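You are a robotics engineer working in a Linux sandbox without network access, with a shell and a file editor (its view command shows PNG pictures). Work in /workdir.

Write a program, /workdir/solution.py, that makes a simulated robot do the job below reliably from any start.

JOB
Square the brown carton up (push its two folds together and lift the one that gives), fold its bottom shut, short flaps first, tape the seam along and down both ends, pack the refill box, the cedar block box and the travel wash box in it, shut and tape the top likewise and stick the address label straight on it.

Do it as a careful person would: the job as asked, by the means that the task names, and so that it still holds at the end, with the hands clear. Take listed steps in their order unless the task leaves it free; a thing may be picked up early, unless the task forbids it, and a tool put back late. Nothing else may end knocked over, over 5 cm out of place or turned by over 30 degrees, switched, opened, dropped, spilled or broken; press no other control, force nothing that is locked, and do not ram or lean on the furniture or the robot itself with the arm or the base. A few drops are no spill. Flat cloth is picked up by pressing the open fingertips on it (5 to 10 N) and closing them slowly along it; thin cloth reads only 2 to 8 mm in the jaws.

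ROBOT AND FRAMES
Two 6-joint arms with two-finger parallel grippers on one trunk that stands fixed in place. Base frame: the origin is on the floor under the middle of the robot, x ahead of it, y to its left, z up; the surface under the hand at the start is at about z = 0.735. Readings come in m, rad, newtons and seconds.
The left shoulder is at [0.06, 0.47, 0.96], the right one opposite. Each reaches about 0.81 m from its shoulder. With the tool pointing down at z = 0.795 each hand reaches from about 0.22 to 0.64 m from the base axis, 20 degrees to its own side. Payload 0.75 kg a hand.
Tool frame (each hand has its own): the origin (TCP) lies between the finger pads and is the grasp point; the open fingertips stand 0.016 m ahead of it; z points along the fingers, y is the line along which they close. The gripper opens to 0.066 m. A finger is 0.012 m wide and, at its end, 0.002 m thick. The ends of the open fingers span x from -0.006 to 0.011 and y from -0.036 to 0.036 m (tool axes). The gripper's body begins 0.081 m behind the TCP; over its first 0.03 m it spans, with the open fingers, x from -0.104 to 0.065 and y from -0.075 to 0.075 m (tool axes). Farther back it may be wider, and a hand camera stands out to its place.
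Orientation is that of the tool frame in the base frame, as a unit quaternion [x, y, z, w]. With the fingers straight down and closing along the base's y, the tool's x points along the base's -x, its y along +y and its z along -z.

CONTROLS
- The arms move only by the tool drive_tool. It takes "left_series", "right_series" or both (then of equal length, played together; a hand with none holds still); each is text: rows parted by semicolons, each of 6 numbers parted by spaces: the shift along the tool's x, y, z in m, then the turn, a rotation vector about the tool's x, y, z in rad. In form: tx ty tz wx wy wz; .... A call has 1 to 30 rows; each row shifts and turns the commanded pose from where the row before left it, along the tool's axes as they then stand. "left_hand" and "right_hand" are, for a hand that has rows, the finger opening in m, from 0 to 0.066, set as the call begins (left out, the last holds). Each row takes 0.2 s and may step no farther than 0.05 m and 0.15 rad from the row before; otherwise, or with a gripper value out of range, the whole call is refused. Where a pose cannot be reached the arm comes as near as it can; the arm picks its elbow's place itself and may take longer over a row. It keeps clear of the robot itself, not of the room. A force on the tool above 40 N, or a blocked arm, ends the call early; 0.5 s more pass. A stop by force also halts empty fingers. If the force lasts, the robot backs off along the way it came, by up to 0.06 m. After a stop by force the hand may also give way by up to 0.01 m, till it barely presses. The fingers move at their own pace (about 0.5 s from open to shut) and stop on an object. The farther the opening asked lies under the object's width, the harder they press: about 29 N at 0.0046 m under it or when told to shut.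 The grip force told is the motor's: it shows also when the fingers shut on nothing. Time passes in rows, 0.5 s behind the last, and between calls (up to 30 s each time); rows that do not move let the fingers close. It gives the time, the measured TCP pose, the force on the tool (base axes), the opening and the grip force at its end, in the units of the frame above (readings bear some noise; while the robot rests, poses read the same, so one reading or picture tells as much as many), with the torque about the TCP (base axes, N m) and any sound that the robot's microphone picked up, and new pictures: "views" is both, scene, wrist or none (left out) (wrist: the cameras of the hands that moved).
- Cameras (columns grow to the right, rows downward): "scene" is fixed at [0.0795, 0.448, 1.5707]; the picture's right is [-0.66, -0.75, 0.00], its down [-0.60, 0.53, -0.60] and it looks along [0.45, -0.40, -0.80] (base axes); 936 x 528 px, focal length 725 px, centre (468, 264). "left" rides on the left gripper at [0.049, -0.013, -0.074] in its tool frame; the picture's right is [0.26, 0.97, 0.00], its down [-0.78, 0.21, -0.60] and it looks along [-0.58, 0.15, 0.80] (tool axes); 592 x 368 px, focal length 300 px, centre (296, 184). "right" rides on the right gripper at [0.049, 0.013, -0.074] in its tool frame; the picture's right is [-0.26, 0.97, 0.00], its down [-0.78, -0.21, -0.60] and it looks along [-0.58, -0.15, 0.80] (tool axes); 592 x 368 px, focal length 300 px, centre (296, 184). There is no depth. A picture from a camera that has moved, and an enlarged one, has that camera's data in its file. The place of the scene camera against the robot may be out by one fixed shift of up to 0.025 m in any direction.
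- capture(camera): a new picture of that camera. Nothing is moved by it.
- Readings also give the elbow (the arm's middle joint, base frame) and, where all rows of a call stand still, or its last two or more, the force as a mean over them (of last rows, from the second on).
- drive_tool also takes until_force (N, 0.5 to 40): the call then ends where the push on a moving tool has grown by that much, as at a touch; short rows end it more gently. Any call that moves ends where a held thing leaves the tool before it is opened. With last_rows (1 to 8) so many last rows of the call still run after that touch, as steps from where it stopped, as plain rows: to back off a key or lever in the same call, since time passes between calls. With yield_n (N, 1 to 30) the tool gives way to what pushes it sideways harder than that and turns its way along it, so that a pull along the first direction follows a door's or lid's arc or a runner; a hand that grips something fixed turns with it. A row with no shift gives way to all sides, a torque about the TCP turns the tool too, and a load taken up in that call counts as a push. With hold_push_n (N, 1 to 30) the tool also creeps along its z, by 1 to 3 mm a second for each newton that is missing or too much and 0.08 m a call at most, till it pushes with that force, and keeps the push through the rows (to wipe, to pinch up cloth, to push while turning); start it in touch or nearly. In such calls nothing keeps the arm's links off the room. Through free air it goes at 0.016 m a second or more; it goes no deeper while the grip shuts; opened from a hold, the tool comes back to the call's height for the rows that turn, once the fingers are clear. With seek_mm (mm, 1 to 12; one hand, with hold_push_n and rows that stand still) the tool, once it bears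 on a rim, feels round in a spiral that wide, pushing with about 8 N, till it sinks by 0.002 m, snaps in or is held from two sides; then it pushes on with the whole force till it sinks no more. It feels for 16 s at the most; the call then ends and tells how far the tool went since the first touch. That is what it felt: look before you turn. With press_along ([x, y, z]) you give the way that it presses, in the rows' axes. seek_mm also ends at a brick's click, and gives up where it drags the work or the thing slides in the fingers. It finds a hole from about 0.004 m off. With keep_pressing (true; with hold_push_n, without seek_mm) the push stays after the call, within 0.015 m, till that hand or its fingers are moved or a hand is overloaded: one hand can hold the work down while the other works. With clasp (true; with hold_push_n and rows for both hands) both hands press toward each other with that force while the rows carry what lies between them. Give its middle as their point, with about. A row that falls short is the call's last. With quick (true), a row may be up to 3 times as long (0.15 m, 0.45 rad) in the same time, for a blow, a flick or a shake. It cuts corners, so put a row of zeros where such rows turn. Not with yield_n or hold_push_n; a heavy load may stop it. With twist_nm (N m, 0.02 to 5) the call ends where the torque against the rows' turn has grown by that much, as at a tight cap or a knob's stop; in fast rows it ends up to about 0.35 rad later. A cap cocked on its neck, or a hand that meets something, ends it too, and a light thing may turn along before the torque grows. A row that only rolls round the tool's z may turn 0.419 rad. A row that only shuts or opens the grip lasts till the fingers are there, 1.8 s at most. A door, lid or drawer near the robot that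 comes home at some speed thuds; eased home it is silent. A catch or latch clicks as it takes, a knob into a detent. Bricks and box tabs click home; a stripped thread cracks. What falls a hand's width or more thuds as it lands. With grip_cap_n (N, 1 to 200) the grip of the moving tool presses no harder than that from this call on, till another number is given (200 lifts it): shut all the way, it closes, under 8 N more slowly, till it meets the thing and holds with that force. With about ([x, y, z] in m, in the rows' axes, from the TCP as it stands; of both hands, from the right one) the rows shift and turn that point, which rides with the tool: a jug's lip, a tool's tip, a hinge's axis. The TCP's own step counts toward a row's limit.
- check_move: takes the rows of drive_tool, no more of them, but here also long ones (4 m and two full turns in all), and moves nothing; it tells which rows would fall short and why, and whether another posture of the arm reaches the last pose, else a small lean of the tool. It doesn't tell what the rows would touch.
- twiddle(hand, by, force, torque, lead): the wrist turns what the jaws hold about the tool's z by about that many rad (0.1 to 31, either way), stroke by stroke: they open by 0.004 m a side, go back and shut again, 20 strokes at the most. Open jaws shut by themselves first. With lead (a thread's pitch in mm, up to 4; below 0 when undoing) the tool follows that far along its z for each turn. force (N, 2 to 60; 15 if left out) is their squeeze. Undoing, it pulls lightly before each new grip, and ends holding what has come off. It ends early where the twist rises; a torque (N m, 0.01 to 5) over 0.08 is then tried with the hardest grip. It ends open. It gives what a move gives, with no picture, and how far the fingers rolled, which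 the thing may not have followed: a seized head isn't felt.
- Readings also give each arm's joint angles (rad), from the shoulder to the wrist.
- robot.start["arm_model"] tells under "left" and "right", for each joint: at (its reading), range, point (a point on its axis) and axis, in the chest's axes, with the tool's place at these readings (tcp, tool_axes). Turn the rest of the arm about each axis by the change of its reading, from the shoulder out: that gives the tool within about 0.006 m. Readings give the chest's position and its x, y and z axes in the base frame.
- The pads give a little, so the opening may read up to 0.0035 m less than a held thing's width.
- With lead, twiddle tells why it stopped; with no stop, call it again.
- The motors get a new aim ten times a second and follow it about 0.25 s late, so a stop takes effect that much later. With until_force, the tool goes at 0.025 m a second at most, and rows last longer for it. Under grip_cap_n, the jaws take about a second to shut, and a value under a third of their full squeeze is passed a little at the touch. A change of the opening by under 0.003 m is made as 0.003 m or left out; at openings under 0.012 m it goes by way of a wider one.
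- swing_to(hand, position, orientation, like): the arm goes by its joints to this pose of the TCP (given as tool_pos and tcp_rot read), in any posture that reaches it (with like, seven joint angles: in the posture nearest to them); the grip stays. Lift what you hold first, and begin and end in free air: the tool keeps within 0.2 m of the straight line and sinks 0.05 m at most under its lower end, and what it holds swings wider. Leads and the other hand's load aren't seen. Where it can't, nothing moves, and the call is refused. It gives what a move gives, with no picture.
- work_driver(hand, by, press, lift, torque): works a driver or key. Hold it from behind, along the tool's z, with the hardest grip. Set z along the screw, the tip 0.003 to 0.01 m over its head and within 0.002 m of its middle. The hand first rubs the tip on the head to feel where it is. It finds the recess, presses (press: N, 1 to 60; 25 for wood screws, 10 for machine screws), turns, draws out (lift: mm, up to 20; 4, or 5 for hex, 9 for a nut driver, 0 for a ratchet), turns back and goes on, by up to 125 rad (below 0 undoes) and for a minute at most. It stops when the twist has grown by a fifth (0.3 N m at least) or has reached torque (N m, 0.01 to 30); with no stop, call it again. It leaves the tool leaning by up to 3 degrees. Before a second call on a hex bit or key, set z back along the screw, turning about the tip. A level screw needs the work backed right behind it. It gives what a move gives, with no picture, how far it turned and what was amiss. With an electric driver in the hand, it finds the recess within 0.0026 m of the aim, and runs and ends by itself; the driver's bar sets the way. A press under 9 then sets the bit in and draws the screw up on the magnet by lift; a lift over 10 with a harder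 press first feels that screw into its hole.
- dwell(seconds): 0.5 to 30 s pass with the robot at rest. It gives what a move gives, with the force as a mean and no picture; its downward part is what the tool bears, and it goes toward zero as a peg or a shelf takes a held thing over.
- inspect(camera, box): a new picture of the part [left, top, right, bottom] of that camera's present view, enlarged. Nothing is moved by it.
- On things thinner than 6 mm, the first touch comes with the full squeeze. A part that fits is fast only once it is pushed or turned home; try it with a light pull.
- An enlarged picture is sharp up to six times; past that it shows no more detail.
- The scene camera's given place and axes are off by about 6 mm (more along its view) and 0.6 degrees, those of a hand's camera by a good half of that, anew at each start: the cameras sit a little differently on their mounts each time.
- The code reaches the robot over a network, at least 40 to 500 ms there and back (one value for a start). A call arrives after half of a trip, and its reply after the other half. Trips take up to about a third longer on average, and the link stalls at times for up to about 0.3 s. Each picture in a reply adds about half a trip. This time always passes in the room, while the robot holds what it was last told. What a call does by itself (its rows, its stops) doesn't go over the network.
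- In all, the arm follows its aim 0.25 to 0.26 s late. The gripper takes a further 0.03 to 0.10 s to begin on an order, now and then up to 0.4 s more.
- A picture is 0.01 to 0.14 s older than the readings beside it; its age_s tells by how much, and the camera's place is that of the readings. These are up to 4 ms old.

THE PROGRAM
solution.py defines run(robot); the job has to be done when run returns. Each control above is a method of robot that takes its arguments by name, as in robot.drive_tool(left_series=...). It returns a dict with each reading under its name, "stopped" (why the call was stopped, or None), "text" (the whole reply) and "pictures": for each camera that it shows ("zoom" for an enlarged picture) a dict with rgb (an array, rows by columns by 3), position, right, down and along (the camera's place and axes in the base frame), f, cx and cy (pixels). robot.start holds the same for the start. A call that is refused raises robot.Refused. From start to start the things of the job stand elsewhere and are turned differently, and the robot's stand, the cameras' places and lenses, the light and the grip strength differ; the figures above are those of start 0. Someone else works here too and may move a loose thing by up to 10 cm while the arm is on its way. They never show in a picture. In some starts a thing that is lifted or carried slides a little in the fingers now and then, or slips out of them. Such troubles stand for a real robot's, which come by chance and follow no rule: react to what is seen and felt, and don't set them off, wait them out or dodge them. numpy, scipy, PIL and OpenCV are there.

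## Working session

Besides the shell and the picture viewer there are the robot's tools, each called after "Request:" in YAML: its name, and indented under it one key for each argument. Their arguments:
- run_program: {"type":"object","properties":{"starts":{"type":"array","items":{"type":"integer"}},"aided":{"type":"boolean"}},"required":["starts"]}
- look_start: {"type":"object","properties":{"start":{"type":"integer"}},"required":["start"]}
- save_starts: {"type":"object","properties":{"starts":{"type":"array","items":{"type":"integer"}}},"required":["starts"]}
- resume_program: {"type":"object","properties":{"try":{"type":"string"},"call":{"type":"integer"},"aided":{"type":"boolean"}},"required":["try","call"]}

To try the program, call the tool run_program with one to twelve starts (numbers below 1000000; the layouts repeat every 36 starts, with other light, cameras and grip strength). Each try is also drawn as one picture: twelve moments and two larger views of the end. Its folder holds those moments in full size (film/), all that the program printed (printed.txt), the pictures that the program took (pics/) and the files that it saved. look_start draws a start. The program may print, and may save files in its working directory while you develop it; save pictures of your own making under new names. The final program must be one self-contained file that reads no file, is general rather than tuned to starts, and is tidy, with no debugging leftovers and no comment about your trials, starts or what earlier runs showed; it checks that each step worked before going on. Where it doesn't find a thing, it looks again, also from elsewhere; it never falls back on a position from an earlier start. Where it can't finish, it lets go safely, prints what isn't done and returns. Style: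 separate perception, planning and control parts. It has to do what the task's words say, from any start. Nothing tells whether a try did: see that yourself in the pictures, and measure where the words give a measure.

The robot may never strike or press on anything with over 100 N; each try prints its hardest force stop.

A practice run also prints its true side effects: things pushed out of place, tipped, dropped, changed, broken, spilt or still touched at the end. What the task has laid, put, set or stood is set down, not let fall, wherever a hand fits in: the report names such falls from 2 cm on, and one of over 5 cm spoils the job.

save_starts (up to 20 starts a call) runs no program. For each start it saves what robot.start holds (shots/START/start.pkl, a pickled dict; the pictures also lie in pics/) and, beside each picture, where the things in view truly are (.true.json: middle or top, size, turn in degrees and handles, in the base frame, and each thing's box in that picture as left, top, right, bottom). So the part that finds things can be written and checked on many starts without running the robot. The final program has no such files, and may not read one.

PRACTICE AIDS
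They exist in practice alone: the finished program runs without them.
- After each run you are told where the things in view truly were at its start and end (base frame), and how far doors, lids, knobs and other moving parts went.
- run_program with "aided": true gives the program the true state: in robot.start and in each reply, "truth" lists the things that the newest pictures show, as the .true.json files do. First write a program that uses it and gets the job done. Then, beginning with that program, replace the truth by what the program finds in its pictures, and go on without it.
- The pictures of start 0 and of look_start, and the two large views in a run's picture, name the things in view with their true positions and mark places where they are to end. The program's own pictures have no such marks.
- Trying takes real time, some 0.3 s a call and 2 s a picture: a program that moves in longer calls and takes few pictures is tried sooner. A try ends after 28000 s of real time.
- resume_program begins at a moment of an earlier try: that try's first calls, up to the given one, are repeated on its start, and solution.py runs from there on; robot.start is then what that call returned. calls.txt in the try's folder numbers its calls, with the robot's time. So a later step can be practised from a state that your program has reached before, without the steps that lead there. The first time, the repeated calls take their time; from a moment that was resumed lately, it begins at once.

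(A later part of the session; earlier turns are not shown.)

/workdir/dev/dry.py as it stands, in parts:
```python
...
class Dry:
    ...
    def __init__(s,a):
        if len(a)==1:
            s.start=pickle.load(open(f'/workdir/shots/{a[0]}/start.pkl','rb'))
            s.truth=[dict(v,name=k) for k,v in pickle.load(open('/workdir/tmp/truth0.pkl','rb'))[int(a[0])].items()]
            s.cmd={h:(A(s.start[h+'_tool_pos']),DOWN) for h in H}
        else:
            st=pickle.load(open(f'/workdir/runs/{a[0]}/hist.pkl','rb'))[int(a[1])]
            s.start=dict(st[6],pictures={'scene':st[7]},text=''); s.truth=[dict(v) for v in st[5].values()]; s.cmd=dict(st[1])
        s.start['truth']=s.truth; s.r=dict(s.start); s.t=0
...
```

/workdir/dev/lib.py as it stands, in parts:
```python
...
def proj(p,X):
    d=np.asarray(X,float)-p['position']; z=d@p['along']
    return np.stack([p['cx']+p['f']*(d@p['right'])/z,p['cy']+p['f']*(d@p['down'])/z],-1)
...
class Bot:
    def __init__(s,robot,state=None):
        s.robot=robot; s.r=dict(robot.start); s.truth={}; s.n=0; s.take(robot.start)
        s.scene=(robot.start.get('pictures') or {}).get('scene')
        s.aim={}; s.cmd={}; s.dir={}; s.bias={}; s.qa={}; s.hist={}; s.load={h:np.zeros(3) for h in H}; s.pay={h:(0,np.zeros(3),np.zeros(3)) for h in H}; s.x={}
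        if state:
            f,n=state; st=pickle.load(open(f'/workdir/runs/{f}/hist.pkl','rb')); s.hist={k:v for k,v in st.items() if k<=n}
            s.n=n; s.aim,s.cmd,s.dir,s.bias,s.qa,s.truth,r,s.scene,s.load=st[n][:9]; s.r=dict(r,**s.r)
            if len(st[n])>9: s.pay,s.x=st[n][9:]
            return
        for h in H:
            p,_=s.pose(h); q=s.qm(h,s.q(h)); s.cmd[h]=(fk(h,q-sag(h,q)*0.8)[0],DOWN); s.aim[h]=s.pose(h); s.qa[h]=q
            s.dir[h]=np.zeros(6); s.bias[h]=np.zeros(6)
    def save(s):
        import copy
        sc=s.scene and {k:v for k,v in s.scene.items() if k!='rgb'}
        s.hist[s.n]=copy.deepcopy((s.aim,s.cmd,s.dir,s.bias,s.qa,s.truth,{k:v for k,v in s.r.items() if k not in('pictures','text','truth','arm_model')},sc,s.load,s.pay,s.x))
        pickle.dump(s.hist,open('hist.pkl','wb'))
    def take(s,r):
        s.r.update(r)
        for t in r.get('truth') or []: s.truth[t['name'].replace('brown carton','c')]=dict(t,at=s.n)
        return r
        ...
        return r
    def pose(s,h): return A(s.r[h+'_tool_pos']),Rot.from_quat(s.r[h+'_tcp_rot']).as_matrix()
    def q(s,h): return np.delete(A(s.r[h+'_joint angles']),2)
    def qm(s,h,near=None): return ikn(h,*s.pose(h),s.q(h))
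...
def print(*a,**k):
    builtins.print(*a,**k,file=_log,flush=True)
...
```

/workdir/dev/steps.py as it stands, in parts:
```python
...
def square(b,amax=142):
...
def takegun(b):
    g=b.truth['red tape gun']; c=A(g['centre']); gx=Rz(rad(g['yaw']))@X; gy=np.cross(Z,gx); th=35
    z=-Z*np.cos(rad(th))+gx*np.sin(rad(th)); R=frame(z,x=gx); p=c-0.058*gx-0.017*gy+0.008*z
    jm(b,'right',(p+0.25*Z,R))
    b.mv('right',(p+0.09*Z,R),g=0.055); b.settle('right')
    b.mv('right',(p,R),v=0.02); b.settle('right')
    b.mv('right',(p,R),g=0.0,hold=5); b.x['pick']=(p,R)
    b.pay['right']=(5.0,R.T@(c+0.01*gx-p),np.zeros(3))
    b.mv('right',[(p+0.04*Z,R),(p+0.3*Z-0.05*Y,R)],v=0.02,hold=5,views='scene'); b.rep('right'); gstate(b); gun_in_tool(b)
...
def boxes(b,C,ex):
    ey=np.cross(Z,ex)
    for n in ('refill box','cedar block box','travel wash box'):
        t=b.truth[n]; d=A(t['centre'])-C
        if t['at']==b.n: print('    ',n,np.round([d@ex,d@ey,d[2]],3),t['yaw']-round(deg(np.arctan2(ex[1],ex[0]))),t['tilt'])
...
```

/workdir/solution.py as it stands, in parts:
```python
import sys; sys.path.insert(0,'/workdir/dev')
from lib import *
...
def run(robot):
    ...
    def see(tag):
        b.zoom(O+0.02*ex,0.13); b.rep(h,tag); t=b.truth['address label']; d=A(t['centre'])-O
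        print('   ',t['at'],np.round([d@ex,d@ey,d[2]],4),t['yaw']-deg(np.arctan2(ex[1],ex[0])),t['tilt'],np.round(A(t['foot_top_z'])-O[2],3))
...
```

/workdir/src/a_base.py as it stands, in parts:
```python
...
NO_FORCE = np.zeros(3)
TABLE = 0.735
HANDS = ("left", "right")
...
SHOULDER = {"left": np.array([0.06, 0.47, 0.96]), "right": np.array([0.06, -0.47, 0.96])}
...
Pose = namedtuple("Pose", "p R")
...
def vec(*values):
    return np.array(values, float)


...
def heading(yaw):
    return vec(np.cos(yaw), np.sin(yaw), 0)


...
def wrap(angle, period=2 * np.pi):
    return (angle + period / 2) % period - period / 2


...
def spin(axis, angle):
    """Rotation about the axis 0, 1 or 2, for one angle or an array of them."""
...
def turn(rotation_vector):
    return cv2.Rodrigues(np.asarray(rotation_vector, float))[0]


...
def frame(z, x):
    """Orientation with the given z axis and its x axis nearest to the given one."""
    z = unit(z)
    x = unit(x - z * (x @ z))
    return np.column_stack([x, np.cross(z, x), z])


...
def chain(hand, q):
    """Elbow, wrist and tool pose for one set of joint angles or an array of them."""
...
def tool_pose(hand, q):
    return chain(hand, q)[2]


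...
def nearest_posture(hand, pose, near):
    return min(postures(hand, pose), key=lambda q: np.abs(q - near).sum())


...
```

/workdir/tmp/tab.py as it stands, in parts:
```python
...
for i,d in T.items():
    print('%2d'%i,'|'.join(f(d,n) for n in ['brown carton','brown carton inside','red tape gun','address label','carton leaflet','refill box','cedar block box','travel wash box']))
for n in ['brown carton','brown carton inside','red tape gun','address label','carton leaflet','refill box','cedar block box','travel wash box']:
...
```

View /workdir/tmp/s1.png

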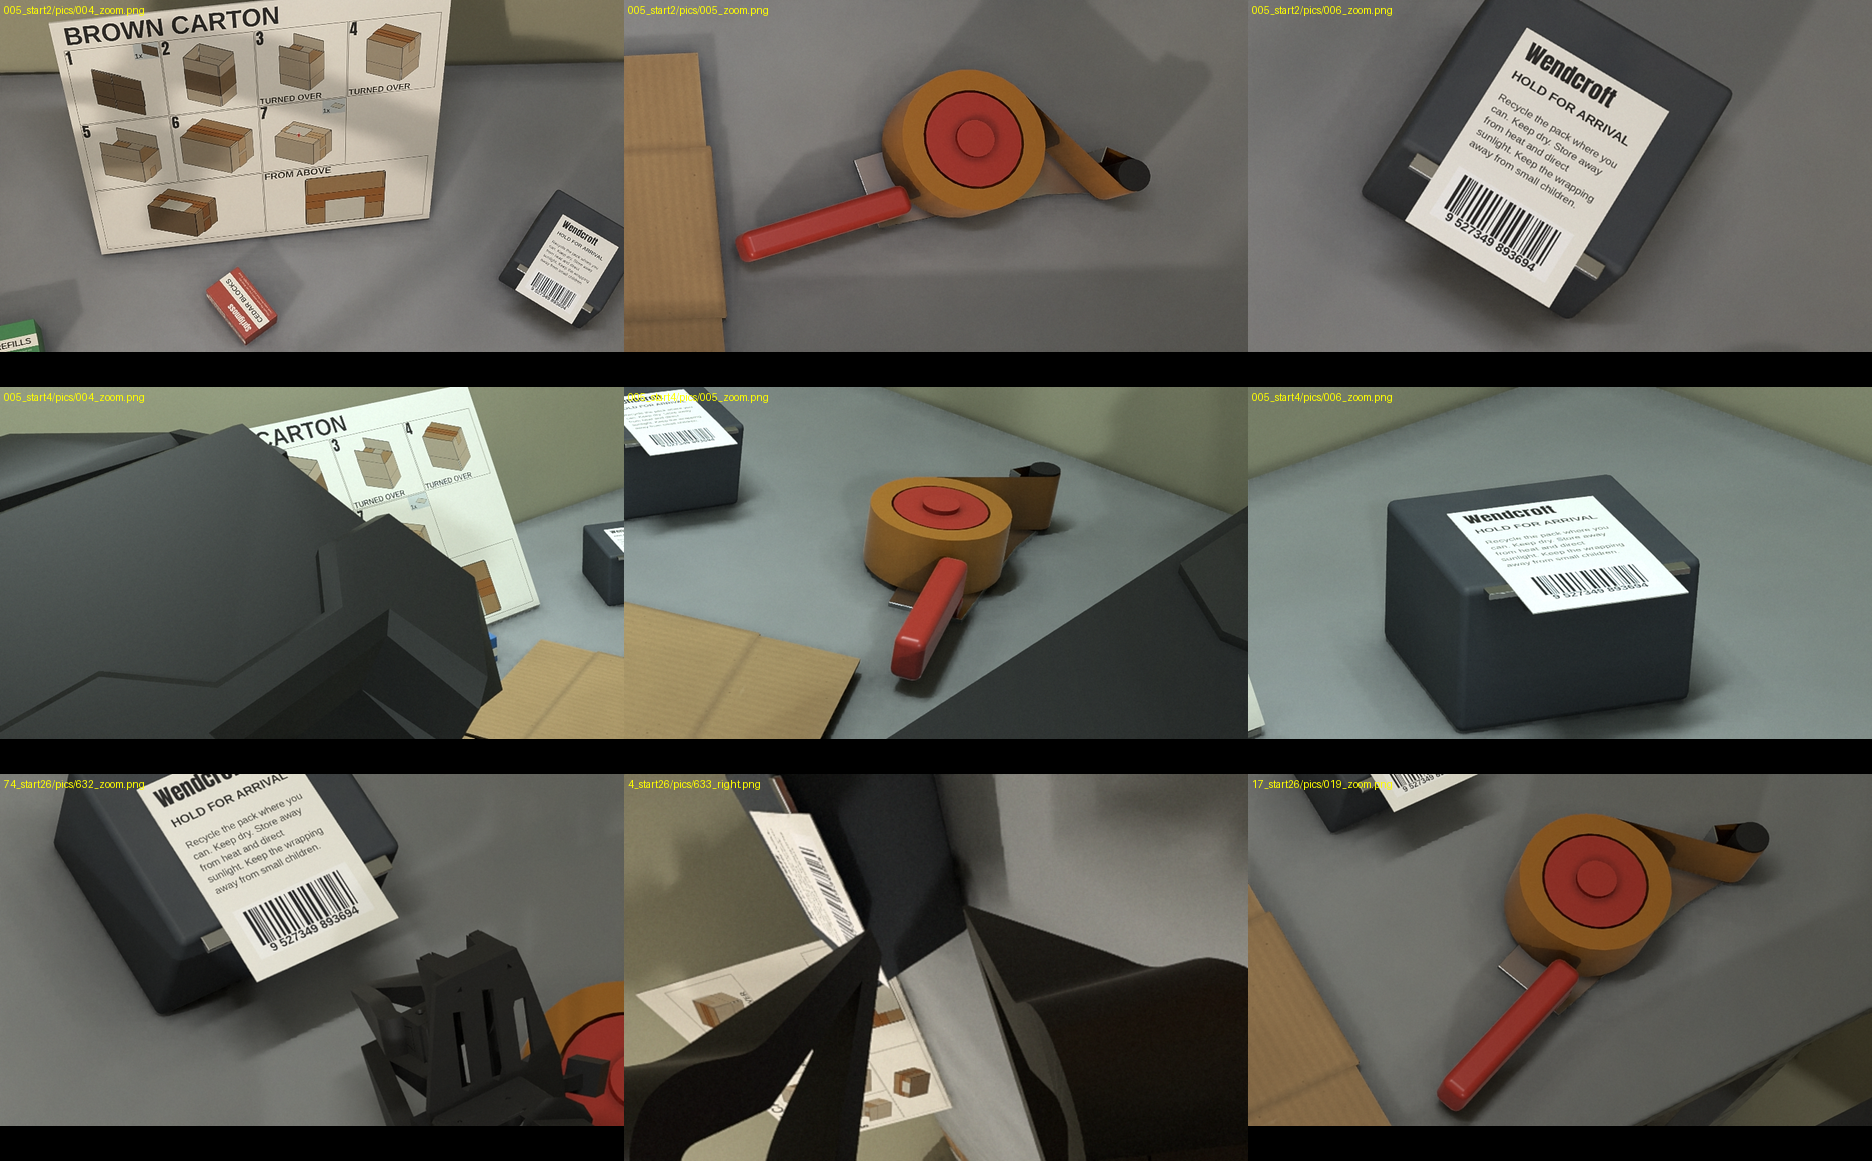

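```bash
cd /workdir/src && sed -i '/from scipy.ndimage import map_coordinates/d' a_base.py && cat > b_shapes.py <<'E'
# ----------------------------------------------------------------------------
# Perception: the shapes of the robot and of the things
# ----------------------------------------------------------------------------
CUBE = np.array([[i, j, k] for i in (0, 1) for j in (0, 1) for k in (0, 1)], float)
HALF_LENGTH, HALF_WIDTH, FLAP, CARD = 0.11, 0.075, 0.075, 0.003
LONG_HINGE, SHORT_HINGE = 0.0655, 0.0615
BOX_SIZES = {"refill box": vec(0.105, 0.046, 0.040),
             "travel wash box": vec(0.090, 0.044, 0.035),
             "cedar block box": vec(0.080, 0.050, 0.030)}
BOX_COLOURS = {"refill box": "green", "travel wash box": "blue", "cedar block box": "red"}
GUN_HEIGHT, LABEL_HEIGHT = 0.029, 0.075
LABEL_SIZE = vec(0.114, 0.076, 0)
GUN_ROLLER = vec(0.1415, -0.051, 0)

# Balls (x, y, z, radius) in the tool frame that cover the gripper's body and its cameras.
HAND_BALLS = np.array([[0, 0, -0.19, 0.045], [0, 0, -0.14, 0.045], [0, 0, -0.1, 0.03],
                       [0, 0.036, -0.098, 0.024], [0, -0.036, -0.098, 0.024],
                       [0, 0.062, -0.098, 0.022], [0, -0.062, -0.098, 0.022],
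                       [-0.05, 0, -0.13, 0.028], [-0.085, 0, -0.122, 0.032],
                       [0.049, 0, -0.088, 0.028]])
FINGER_BALLS = np.array([[0.002, 0.002, 0.008, 0.009], [0.002, 0.005, -0.012, 0.014],
                         [0, 0.011, -0.038, 0.02], [0, 0.018, -0.068, 0.024]])


def arm_balls(hand, q, opening, load=()):
    """Centres and radii of balls that cover an arm, for one posture or an array of them."""
    elbow, wrist, tool = chain(hand, q)
    finger = FINGER_BALLS + vec(0, opening / 2, 0, 0)
    local = np.vstack([HAND_BALLS, finger, finger * vec(1, -1, 1, 1), np.reshape(load, (-1, 4))])
    links = [SHOULDER[hand] + (elbow - SHOULDER[hand]) * t for t in (0, 0.25, 0.5, 0.75, 1)]
    links += [elbow + (wrist - elbow) * t for t in (0.17, 0.33, 0.5, 0.67, 0.83)]
    on_hand = tool.p[..., None, :] + local[:, :3] @ np.swapaxes(tool.R, -1, -2)
    radii = np.r_[0.08, 0.06, 0.06, 0.06, 0.065, 0.055, 0.05, 0.04, 0.04, 0.04, local[:, 3]]
    return np.concatenate([np.stack(links, -2), on_hand], -2), radii


def finger_wedges(opening):
    """Corners of the two fingers in the tool frame."""
    wedge = np.array([[x, y + opening / 2, z] for z, xs, ys in (
        (0.018, (-0.009, 0.013), (-0.002, 0.005)),
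        (-0.06, (-0.03, 0.026), (-0.002, 0.04))) for x in xs for y in ys])
    return [wedge, wedge * vec(1, -1, 1)]


def block(size, centre=NO_FORCE):
    return (CUBE - 0.5) * size + centre


def drum(centre, radius, height, sides=28):
    rim = [radius * heading(a) for a in np.linspace(0, 2 * np.pi, sides, endpoint=False)]
    return centre + np.vstack([rim - height / 2 * Z, rim + height / 2 * Z])


def tube(shear, upper, lower):
    """The carton's walls and flaps about its middle; the flaps go front, far end, back, near end."""
    across = HALF_WIDTH * heading(shear)
    start = np.array([-HALF_LENGTH * X - across, HALF_LENGTH * X - across,
                      HALF_LENGTH * X + across, -HALF_LENGTH * X + across])
    side = np.roll(start, -1, 0) - start
    along = side / np.linalg.norm(side, axis=1, keepdims=True)
    out = np.column_stack([along[:, 1], -along[:, 0], np.zeros(4)])
    hinge = np.outer([LONG_HINGE, SHORT_HINGE] * 2, Z)
    plates = [(start - hinge, side, 2 * hinge, CARD * out)]
    for way, angles in ((1, upper), (-1, lower)):
        cos, sin = np.cos(angles)[:, None], np.sin(angles)[:, None]
        plates.append((start + way * hinge + SLOT * along, side - 2 * SLOT * along,
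                       FLAP * (way * cos * Z - sin * out), CARD * (cos * out + way * sin * Z)))
    plates = np.concatenate(plates, 1)
    return plates[0][:, None] + CUBE @ plates[1:].transpose(1, 0, 2)


SLOT = 0.003


class Thing:
    """Something made of convex parts that lies on the table at (x, y, yaw)."""

    def __init__(self, name, colour, parts):
        self.name, self.colour, self.local = name, colour, parts

    def pose(self, state):
        return Pose(vec(state[0], state[1], TABLE), spin(2, state[2]))

    def shape(self, state):
        return self.local

    def parts(self, state):
        p, rotation = self.pose(state)
        return [p + part @ rotation.T for part in self.shape(state)]


class Carton(Thing):
    """State: x, y, yaw, shear, and how far the four upper flaps are folded in."""

    def __init__(self):
        super().__init__("carton", "card", None)
        self.stance = "lying"

    @property
    def middle(self):
        """Height of the middle of the standing carton."""
        return LONG_HINGE + (FLAP if self.stance == "bottom up" else CARD)

    def shape(self, state):
        shear = state[3]
        parts = tube(shear, state[4:], np.full(4, np.pi / 2 if self.stance == "upright" else 0))
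        if self.stance == "lying":
            return (parts + HALF_WIDTH * heading(shear) + CARD * Y) @ np.array([X, Z, -Y])
        return parts + self.middle * Z


def gun_parts():
    """Roll, handle and the strip of tape, with x toward the roller, about the gun's middle."""
    handle = [block(vec(0.1205, 0.013, 0.024), vec(-0.0935, -0.017, 0)),
              block(vec(0.1105, 0.023, 0.024), vec(-0.0935, -0.017, 0)),
              block(vec(0.1105, 0.013, 0.034), vec(-0.0935, -0.017, 0))]
    strip = [[x, y, z] for x, y in ((0.082, 0.031), (0.129, -0.055)) for z in (-0.024, 0.024)]
    return [drum(vec(0.0335, 0.0085, 0), 0.054, 0.048), np.vstack(handle), np.array(strip)]


def leaflet_parts():
    return [np.array([[x, y, z] for x in (-0.21, 0.21) for y, z in ((-0.0965, 0), (0.0375, 0.265))])]


E
cat > c_vision.py <<'E'
# ----------------------------------------------------------------------------
# Perception: pictures, and one estimate of the things and of the robot's own errors
# ----------------------------------------------------------------------------
def ramp(value, low, high):
    return np.clip((value - low) / (high - low), 0, 1)


def log_colours(rgb):
    """Warmth (red over blue), greenness and brightness of each pixel."""
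    red, green, blue = np.log(cv2.split(rgb + 4))
    return np.dstack([red - blue, green - (red + blue) / 2, (red + green + blue) / 3])


def colour_map(colours, name):
    """How much each pixel looks like the named colour, given its colours against the table's."""
    warm, green, bright = cv2.split(colours)
    white = ramp(bright, 0.15, 0.3) * ramp(-np.abs(warm), -0.4, -0.3)
    red = ramp(-green, 0.1, 0.2) * ramp(warm, 0.25, 0.45)
    if name == "white":
        return white
    if name == "card":
        return ramp(warm, 0.28, 0.42) * ramp(green, -0.18, -0.1) * ramp(-green, -0.35, -0.28)
    if name == "gun":
        return np.maximum(red, ramp(warm, 0.85, 1.05))
    printed = {"red": red,
               "green": ramp(green, 0.12, 0.2) * ramp(-warm, -0.6, -0.4),
               "blue": ramp(-warm, 0.2, 0.35) * ramp(bright, -1.1, -0.8)}[name]
    return np.maximum(printed, 0.65 * white)


def sample(image, points):
    return cv2.remap(image, points.astype(np.float32), None, cv2.INTER_LINEAR,
                     borderMode=cv2.BORDER_REPLICATE)


def paint(canvas, outlines):
    for corners in outlines:
        hull = cv2.convexHull(np.clip(corners * 8, -2e5, 2e5).astype(np.int32))
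        cv2.fillConvexPoly(canvas, hull, 1, shift=3)
    return canvas


class View:
    """One picture: its camera, its colours, and what the robot hides in it."""

    NEAR = 0.02

    def __init__(self, picture, camera, joints):
        self.camera = camera
        self.rgb = cv2.GaussianBlur(picture["rgb"].astype(np.float32), (0, 0), 0.7)
        self.size = self.rgb.shape[:2]
        self.focal, self.centre = picture["f"], vec(picture["cx"], picture["cy"]) - 0.5
        self.given = Pose(vec(*picture["position"]), frame(vec(*picture["along"]), vec(*picture["right"])))
        self.joints = joints.get(camera)
        if self.joints is not None:
            tool = tool_pose(camera, self.joints)
            self.mount = Pose(tool.R.T @ (self.given.p - tool.p), tool.R.T @ self.given.R)
        self.colours = log_colours(self.rgb)
        self.robot = np.zeros(self.size, np.uint8)

    def pose(self, errors):
        """The camera's true pose for the given errors of its mount and of its arm."""
        if self.joints is None:
            return Pose(self.given.p + errors[:3], turn(errors[3:6]) @ self.given.R)
        tool = tool_pose(self.camera, true_joints(self.camera, self.joints, errors[6:]))
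        return Pose(tool.p + tool.R @ (self.mount.p + errors[:3]),
                    tool.R @ turn(errors[3:6]) @ self.mount.R)

    def project(self, pose, points):
        """Pixels and depths of points."""
        local = (points - pose.p) @ pose.R
        depth = np.maximum(local[..., 2:], self.NEAR)
        return self.centre + self.focal * local[..., :2] / depth, depth[..., 0]

    def table_colour(self, pose):
        """Median colour of the bare table top, or None if too little of it shows."""
        grid = np.mgrid[0.26:0.7:0.008, -0.5:0.6:0.008].reshape(2, -1).T
        pixels, depth = self.project(pose, np.c_[grid, np.full(len(grid), TABLE)])
        shown = (pixels > 0).all(1) & (pixels < self.size[::-1]).all(1) & (depth > self.NEAR)
        if shown.sum() < 100:
            return None
        colours = sample(self.colours, pixels[None, shown])[0]
        grey = (np.abs(colours[:, 0] - 0.06) < 0.25) & (np.abs(colours[:, 1] - 0.02) < 0.12)
        colours = colours[grey & (colours[:, 2] > np.log(70))]
        return np.median(colours, 0) if len(colours) > 100 else None

    def cover_balls(self, pose, centres, radii):
        pixels, depth = self.project(pose, centres)
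        for pixel, distance, radius in zip(pixels, depth, radii):
            if distance > radius + self.NEAR:
                size = self.focal * (radius + 0.012) / distance
                cv2.circle(self.robot, tuple(int(v) for v in pixel), int(size), 1, -1)

    def cover_fingers(self, opening):
        paint(self.robot, [self.project(self.mount, wedge)[0] for wedge in finger_wedges(opening)])


def true_joints(hand, joints, errors):
    """Where the joints stand when the motors read `joints`."""
    return joints + errors[:6] + errors[6:12]


class Fit:
    """Fits a thing's outline to a picture. The unknowns are in standard deviations of the estimate."""

    def __init__(self, view, thing, mean, root, camera_size, in_front):
        self.view, self.thing, self.mean, self.root, self.split = view, thing, mean, root, camera_size
        self.cuts = np.cumsum([len(part) for part in thing.parts(mean[camera_size:])])[:-1]
        self.like = colour_map(view.colours, thing.colour).astype(np.float32)
        dark = (view.colours[..., 2] < -1.0) & (thing.colour != "white")
        self.hidden = (((view.robot > 0) | dark) & (self.like < 0.5) | in_front).astype(np.float32)
        self.depth = np.median(self.corners(np.zeros(len(mean)))[1])
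        self.millimetre = view.focal * 0.001 / self.depth

    def corners(self, unknowns):
        state = self.mean + self.root @ unknowns
        points = np.vstack(self.thing.parts(state[self.split:]))
        return self.view.project(self.view.pose(state[:self.split]), points)

    def slopes(self, unknowns):
        """How the corners' pixels move with each unknown."""
        here = self.corners(unknowns)[0]
        return np.stack([self.corners(unknowns + 1e-3 * step)[0] - here
                         for step in np.eye(len(unknowns))], -1) / 1e-3

    def search(self, random):
        """Rough fit: the pose whose silhouette best covers the thing's colour and nothing else."""
        unknowns = np.zeros(len(self.mean))
        slopes = self.slopes(unknowns)
        _, spread, modes = np.linalg.svd(slopes.reshape(-1, len(unknowns)), full_matrices=False)
        spread = spread / np.sqrt(len(slopes))
        modes, spread = modes[spread > 0.7], spread[spread > 0.7]
        if not len(spread):
            return unknowns
        extent = np.ptp(self.corners(unknowns)[0], axis=0).max()
        scale = min(1, max(70 / extent, 0.12))
        like, hidden = (cv2.resize(image, None, fx=scale, fy=scale, interpolation=cv2.INTER_AREA)
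                        for image in (self.like, self.hidden))
        inside, around = (2 * like - 1) * (1 - hidden), ramp(like, 0.3, 1) * (1 - hidden)

        def cover(weights):
            pixels = (self.corners(weights @ modes)[0] + 0.5) * scale - 0.5
            return paint(np.zeros(like.shape, np.uint8), np.split(pixels, self.cuts))

        area = max(cover(0 * spread).sum(), 0.1 * (extent * scale) ** 2)

        def score(weights):
            mask = cover(weights)
            ring = cv2.dilate(mask, np.ones((9, 9), np.uint8)) - mask
            fit = np.vdot(inside, mask) - np.vdot(around, ring)
            return 60 * fit / area - 0.5 * weights @ weights

        count = int(np.clip(np.prod(np.maximum(8 * spread[:3] / extent, 1)) * 60, 80, 1500))
        tried = [0 * spread] + list(random.standard_normal((count, len(spread))))
        ranked = [(score(weights), weights) for weights in tried]
        for step in np.geomspace(min(spread[0], extent / 3), 0.7 / scale, 12):
            ranked = sorted(ranked, key=lambda entry: -entry[0])[:12]
            for index in random.integers(12, size=60) * random.integers(1, 3, size=60) // 2:
                weights = ranked[index][1] + random.standard_normal(len(spread)) * np.minimum(
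                    0.6, step / spread) * (random.random(len(spread)) < 0.6)
                ranked.append((score(weights), weights))
        return max(ranked, key=lambda entry: entry[0])[1] @ modes

    def outline(self, pixels, depth):
        """Points on the silhouette: the two corners each lies between, its place and its normal."""
        parts = np.split(np.arange(len(pixels)), self.cuts)
        filled = paint(np.zeros(self.view.size, np.uint8), [pixels[part] for part in parts])
        found = []
        for part in parts:
            hull = part[cv2.convexHull(pixels[part].astype(np.float32), returnPoints=False)[:, 0]]
            for first, second in zip(hull, np.roll(hull, -1)):
                edge = pixels[second] - pixels[first]
                length = np.hypot(*edge)
                if length > 1 and min(depth[first], depth[second]) > View.NEAR:
                    count = int(min(length / 4, 400)) + 1
                    found += [(first, second, (i + 0.5) / count, edge[1] / length, -edge[0] / length,
                               length / count) for i in range(count)]
        found = np.reshape(found, (-1, 6))
        first, second = found[:, :2].T.astype(int)
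        share, normal, length = found[:, 2:3], found[:, 3:5], found[:, 5]
        points = pixels[first] * (1 - share) + pixels[second] * share
        keep = (points > 5).all(1) & (points < np.array(self.view.size[::-1]) - 6).all(1)
        if keep.any():
            keep &= sample(filled.astype(np.float32), (points + 1.8 * normal)[None])[0] < 0.3
        return first[keep], second[keep], share[keep], points[keep], normal[keep], length[keep]

    def edges(self, points, normals, span):
        """Distance along each normal to the thing's edge, whether one is there, and whether it would show."""
        steps = np.arange(-span - 4, span + 5)
        line = points[:, None] + steps[:, None] * normals[:, None]
        rgb, like, hidden = (sample(image, line) for image in (self.view.rgb, self.like, self.hidden))

        def at(values, shift):
            return values[:, 4 + shift:len(steps) - 4 + shift]

        slope = np.linalg.norm(at(rgb, 1) - at(rgb, -1), axis=-1)
        contrast = (at(like, -2) + at(like, -3) - at(like, 2) - at(like, 3)) / 2
        covered = np.maximum(at(hidden, 3), at(hidden, 4))
        merit = np.sqrt(slope) * ramp(contrast, 0.15, 0.5) * (1 - covered)
        best = np.argmax((merit * np.exp(-(steps[4:-4] / span) ** 2))[:, 1:-1], 1) + 1
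        rows = np.arange(len(points))
        before, peak, after = (slope[rows, best + shift] for shift in (-1, 0, 1))
        fine = np.clip((after - before) / 2 / np.maximum(2 * peak - before - after, 1e-3), -1, 1)
        return best - span + fine, merit[rows, best] > 1.5, covered[:, span] < 0.5

    def refine(self, unknowns):
        """Fine fit to the edges. Gives the unknowns, their precision, and the share of the outline found."""
        noise = np.hypot(0.4, 0.7 * self.millimetre)
        precision = np.eye(len(unknowns))
        for span in np.geomspace(4 + 10 * self.millimetre, 3 + 2 * self.millimetre, 6).astype(int):
            first, second, share, points, normal, length = self.outline(*self.corners(unknowns))
            if len(points) < 10:
                return unknowns, precision, 0
            offset, found, shown = self.edges(points, normal, span)
            slopes = self.slopes(unknowns)
            rows = np.einsum("nc,ncu->nu", normal, slopes[first] * (1 - share[..., None])
                             + slopes[second] * share[..., None])
            step = np.zeros(len(unknowns))
            for tolerance in np.geomspace(span / 2, 1.5 * noise, 5):
                trust = found / (1 + ((offset - rows @ step) / tolerance) ** 2) ** 2
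                weight = trust * length / (10 + 25 * self.millimetre) / noise ** 2
                precision = np.eye(len(unknowns)) + rows.T @ (rows * weight[:, None])
                step = np.linalg.solve(precision, rows.T @ (weight * offset) - unknowns)
            unknowns = unknowns + step
        matched = length @ (found & (np.abs(offset - rows @ step) < 2.5 * noise))
        return unknowns, precision, matched / max(length @ (shown | found), 80 * self.millimetre, 30)


class Estimate:
    """One Gaussian belief over named groups of unknowns."""

    def __init__(self):
        self.mean, self.cov, self.index = np.zeros(0), np.zeros((0, 0)), {}

    def __getitem__(self, name):
        return self.mean[self.index[name]]

    def spread(self, name):
        return np.sqrt(self.cov.diagonal()[self.index[name]])

    def set(self, name, mean, spread):
        """Replaces what is known of a group."""
        if name not in self.index:
            self.index[name] = len(self.mean) + np.arange(len(spread))
            self.mean, self.cov = np.pad(self.mean, (0, len(spread))), np.pad(self.cov, (0, len(spread)))
        ids = self.index[name]
        self.mean[ids] = mean
        self.cov[ids, :] = self.cov[:, ids] = 0
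        self.loosen(name, spread)

    def loosen(self, name, spread):
        ids = self.index[name]
        self.cov[ids, ids] += np.square(spread)

    def part(self, names):
        """Indices, mean and a square root of the covariance of some groups."""
        ids = np.concatenate([self.index[name] for name in names])
        return ids, self.mean[ids], np.linalg.cholesky(self.cov[np.ix_(ids, ids)] + 1e-12 * np.eye(len(ids)))

    def learn(self, ids, root, unknowns, precision):
        gain = np.linalg.solve(root, self.cov[ids]).T
        self.mean = self.mean + gain @ unknowns
        self.cov = self.cov - gain @ (np.eye(len(ids)) - np.linalg.inv(precision)) @ gain.T


class World:
    """Where the things are, and how the cameras and the arms differ from what the robot tells."""

    def __init__(self):
        self.random = np.random.default_rng(1)
        self.estimate = Estimate()
        self.table = {}
        self.estimate.set("scene", 0, np.r_[[0.014] * 3, [0.01] * 3])
        for hand in HANDS:
            self.estimate.set(hand, 0, np.r_[[0.003] * 3, [0.006] * 3, 0.015, 0.015, 0.02, 0.05, 0.03, 0.05])
            self.estimate.set(hand + " play", 0, PLAY)
        self.carton = Carton()
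        things = [self.carton,
                  Thing("leaflet", "white", leaflet_parts()),
                  Thing("gun", "gun", [part + GUN_HEIGHT * Z for part in gun_parts()]),
                  Thing("label", "white", [block(LABEL_SIZE, LABEL_HEIGHT * Z)])]
        things += [Thing(name, BOX_COLOURS[name], [block(size, size[2] / 2 * Z)])
                   for name, size in BOX_SIZES.items()]
        self.things = {thing.name: thing for thing in things}
        self.known = set()
        self.estimate.set("carton", np.r_[0.4, 0.05, -np.pi / 2, 0.035, np.zeros(4)],
                          np.r_[0.08, 0.1, 0.4, np.full(5, 0.003)])
        self.estimate.set("leaflet", vec(0.75, 0, -np.pi / 2), vec(0.06, 0.08, 0.15))
        self.estimate.set("gun", vec(0.42, -0.4, -1.2), vec(0.08, 0.1, 0.4))
        self.estimate.set("label", vec(0.6, -0.35, 0), vec(0.09, 0.1, 0.4))
        for name in BOX_SIZES:
            self.estimate.set(name, vec(0.5, 0.22, 0), vec(0.13, 0.17, 1.5))

    def camera_groups(self, camera):
        return [camera] if camera == "scene" else [camera, camera + " play"]

    def camera_pose(self, view):
        return view.pose(self.estimate.part(self.camera_groups(view.camera))[1])

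    def place(self, name):
        return self.things[name].pose(self.estimate[name])

    def parts(self, name):
        return self.things[name].parts(self.estimate[name])

    def view(self, picture, camera, joints, openings):
        """Prepares a picture that was taken with the arms at the given readings."""
        view = View(picture, camera, joints)
        if camera in HANDS:
            self.estimate.set(camera + " play", 0, PLAY)
            view.cover_fingers(openings[camera])
        pose = self.camera_pose(view)
        for hand in HANDS:
            if hand != camera:
                view.cover_balls(pose, *arm_balls(hand, joints[hand], openings[hand]))
        table = view.table_colour(pose)
        if table is not None:
            self.table[camera] = table
        view.colours -= self.table.get(camera, vec(0.06, 0.02, np.log(130))).astype(np.float32)
        return view

    def in_front(self, view, name):
        """Pixels where another thing stands before this one."""
        pose = self.camera_pose(view)
        mask = np.zeros(view.size, np.uint8)
        if name != "carton" and "carton" in self.known and self.carton.stance != "lying":
            paint(mask, [view.project(pose, part)[0] for part in self.parts("carton")])
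        return mask > 0

    def find(self, view, name):
        """Fits a thing to a picture and learns from it; tells whether it was found."""
        groups = self.camera_groups(view.camera)
        ids, mean, root = self.estimate.part(groups + [name])
        fit = Fit(view, self.things[name], mean, root, len(ids) - len(self.estimate[name]),
                  self.in_front(view, name))
        unknowns, precision, share = fit.refine(fit.search(self.random))
        self.last = (fit, unknowns, share)
        if share < 0.55 or unknowns @ unknowns > 30:
            return False
        self.estimate.learn(ids, root, unknowns, precision)
        self.known.add(name)
        return True


PLAY = vec(0.002, 0.003, 0.003, 0.008, 0.008, 0.008)
E
cat > /workdir/build.py <<'E'
import glob,sys
def source(upto='z'):
    return ''.join(open(f).read() for f in sorted(glob.glob('/workdir/src/[a-z]_*.py')) if f.split('/')[-1][0]<=upto).rstrip()+'\n'
if __name__=='__main__':
    s=source()
    if len(sys.argv)>1: s+='\n\n'+open('/workdir/dev/shim.py').read()+'\n'+open(sys.argv[1]).read()
    open('/workdir/solution.py','w').write(s); open('/workdir/dev/core.py','w').write(source())
    compile(s,'solution.py','exec'); print('built',len(s.split('\n')),'lines')
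E
cat > /workdir/dev/vis.py <<'E'
import numpy as np, cv2
from PIL import Image
def draw(img,fit,u,col=(0,255,0),tint=False):
    px,d=fit.corners(u); first,second,share,points,normal,length=fit.outline(px,d)
    if tint: img[fit.view.robot>0]=img[fit.view.robot>0]*0.75+np.array([0,0,60])
    if len(points)==0: return
    off,found,shown=fit.edges(points,normal,int(3+2*fit.millimetre)); noise=np.hypot(0.4,0.7*fit.millimetre)
    for p,o,f,s in zip(points,off,found,shown):
        c=col if f and abs(o)<2.5*noise else (255,0,255) if f else (255,0,0) if s else (0,120,255)
        cv2.circle(img,(int(round(p[0])),int(round(p[1]))),1,c,-1)
def sheet(ims,out,cols=3,w=624,labels=None):
    h=max(int(i.shape[0]*w/i.shape[1]) for i in ims); rows=(len(ims)+cols-1)//cols
    S=np.zeros((rows*h,cols*w,3),np.uint8)
    for k,i in enumerate(ims):
        t=cv2.resize(i,(w,int(i.shape[0]*w/i.shape[1])),interpolation=cv2.INTER_AREA)
        if labels: cv2.putText(t,str(labels[k]),(4,14),0,0.45,(255,255,0),1)
        S[k//cols*h:k//cols*h+t.shape[0],k%cols*w:k%cols*w+w]=t
    Image.fromarray(S).save(out)
E
cat > /workdir/tmp/tv.py <<'E'
import sys,pickle,time; sys.path[:0]=['/workdir','/workdir/dev']
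import build; exec(build.source('c'))
from vis import *
np.set_printoptions(precision=3,suppress=True,linewidth=200)
T=pickle.load(open('/workdir/tmp/truth0.pkl','rb'))
TN={'carton':'brown carton','leaflet':'carton leaflet','gun':'red tape gun','label':'address label'}
ims=[];lab=[]
for s in map(int,sys.argv[1:]):
    st=pickle.load(open(f'/workdir/shots/{s}/start.pkl','rb')); w=World(); t0=time.time()
    J={h:nearest_posture(h,Pose(vec(*st[h+'_tool_pos']),Rotation.from_quat(st[h+'_tcp_rot']).as_matrix()),np.delete(st[h+'_joint angles'],2)) for h in HANDS}
    v=w.view(st['pictures']['scene'],'scene',J,{h:0.066 for h in HANDS}); img=st['pictures']['scene']['rgb'].copy(); o=[]; res={}
    for n in w.things:
        ok=w.find(v,n); fit,u,sh=w.last; draw(img,fit,u,(0,255,0) if ok else (255,255,0),n=='carton'); res[n]=(ok,sh)
    for n in w.things:
        t=T[s].get(TN.get(n,n)); e=w.estimate[n]; ok,sh=res[n]
        d='' if t is None or not ok else f"({(e[0]-t['centre'][0])*1000:.0f},{(e[1]-t['centre'][1])*1000:.0f},{np.degrees(wrap(e[2]-np.radians(t['yaw']+90*(n=='label')),np.pi)):.0f})"
        o.append(f"{n[:3]}{'' if ok else '!'}{sh*100:.0f}{d}")
    print(s,f'{time.time()-t0:.1f}s',' '.join(o)); ims.append(img); lab.append(s)
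sheet(ims[:6],'/workdir/tmp/s1.png',2,936,lab)
E
cd /workdir; python3 tmp/tv.py 0 2 4 5 12 26
```

```text
0 4.0s car90(-4,-12,0) lea67(-0,-14,-2) gun78(-5,-11,-0) lab!31 ref!0 tra96(-10,-16,-0) ced!0
2 5.2s car96 lea77 gun89(2,3,-2) lab100(-2,4,-0) ref88(1,6,-2) tra75(7,2,4) ced62(-148,246,-20)
4 4.7s car75(5,-6,1) lea55 gun79(9,-10,1) lab85(4,-3,1) ref69(-2,-1,3) tra!0 ced!47
5 4.7s car98(-12,-12,0) lea73 gun63(-9,-11,-1) lab100(-14,-12,-0) ref97(-8,-15,-1) tra!35 ced!40
12 4.2s car95(-10,4,1) lea79 gun74(-1,-1,1) lab100(-5,8,2) ref!27 tra!17 ced!48
26 5.0s car99(-5,-4,1) lea69 gun88(1,-5,-2) lab100(-3,-1,0) ref!0 tra!0 ced!32
```

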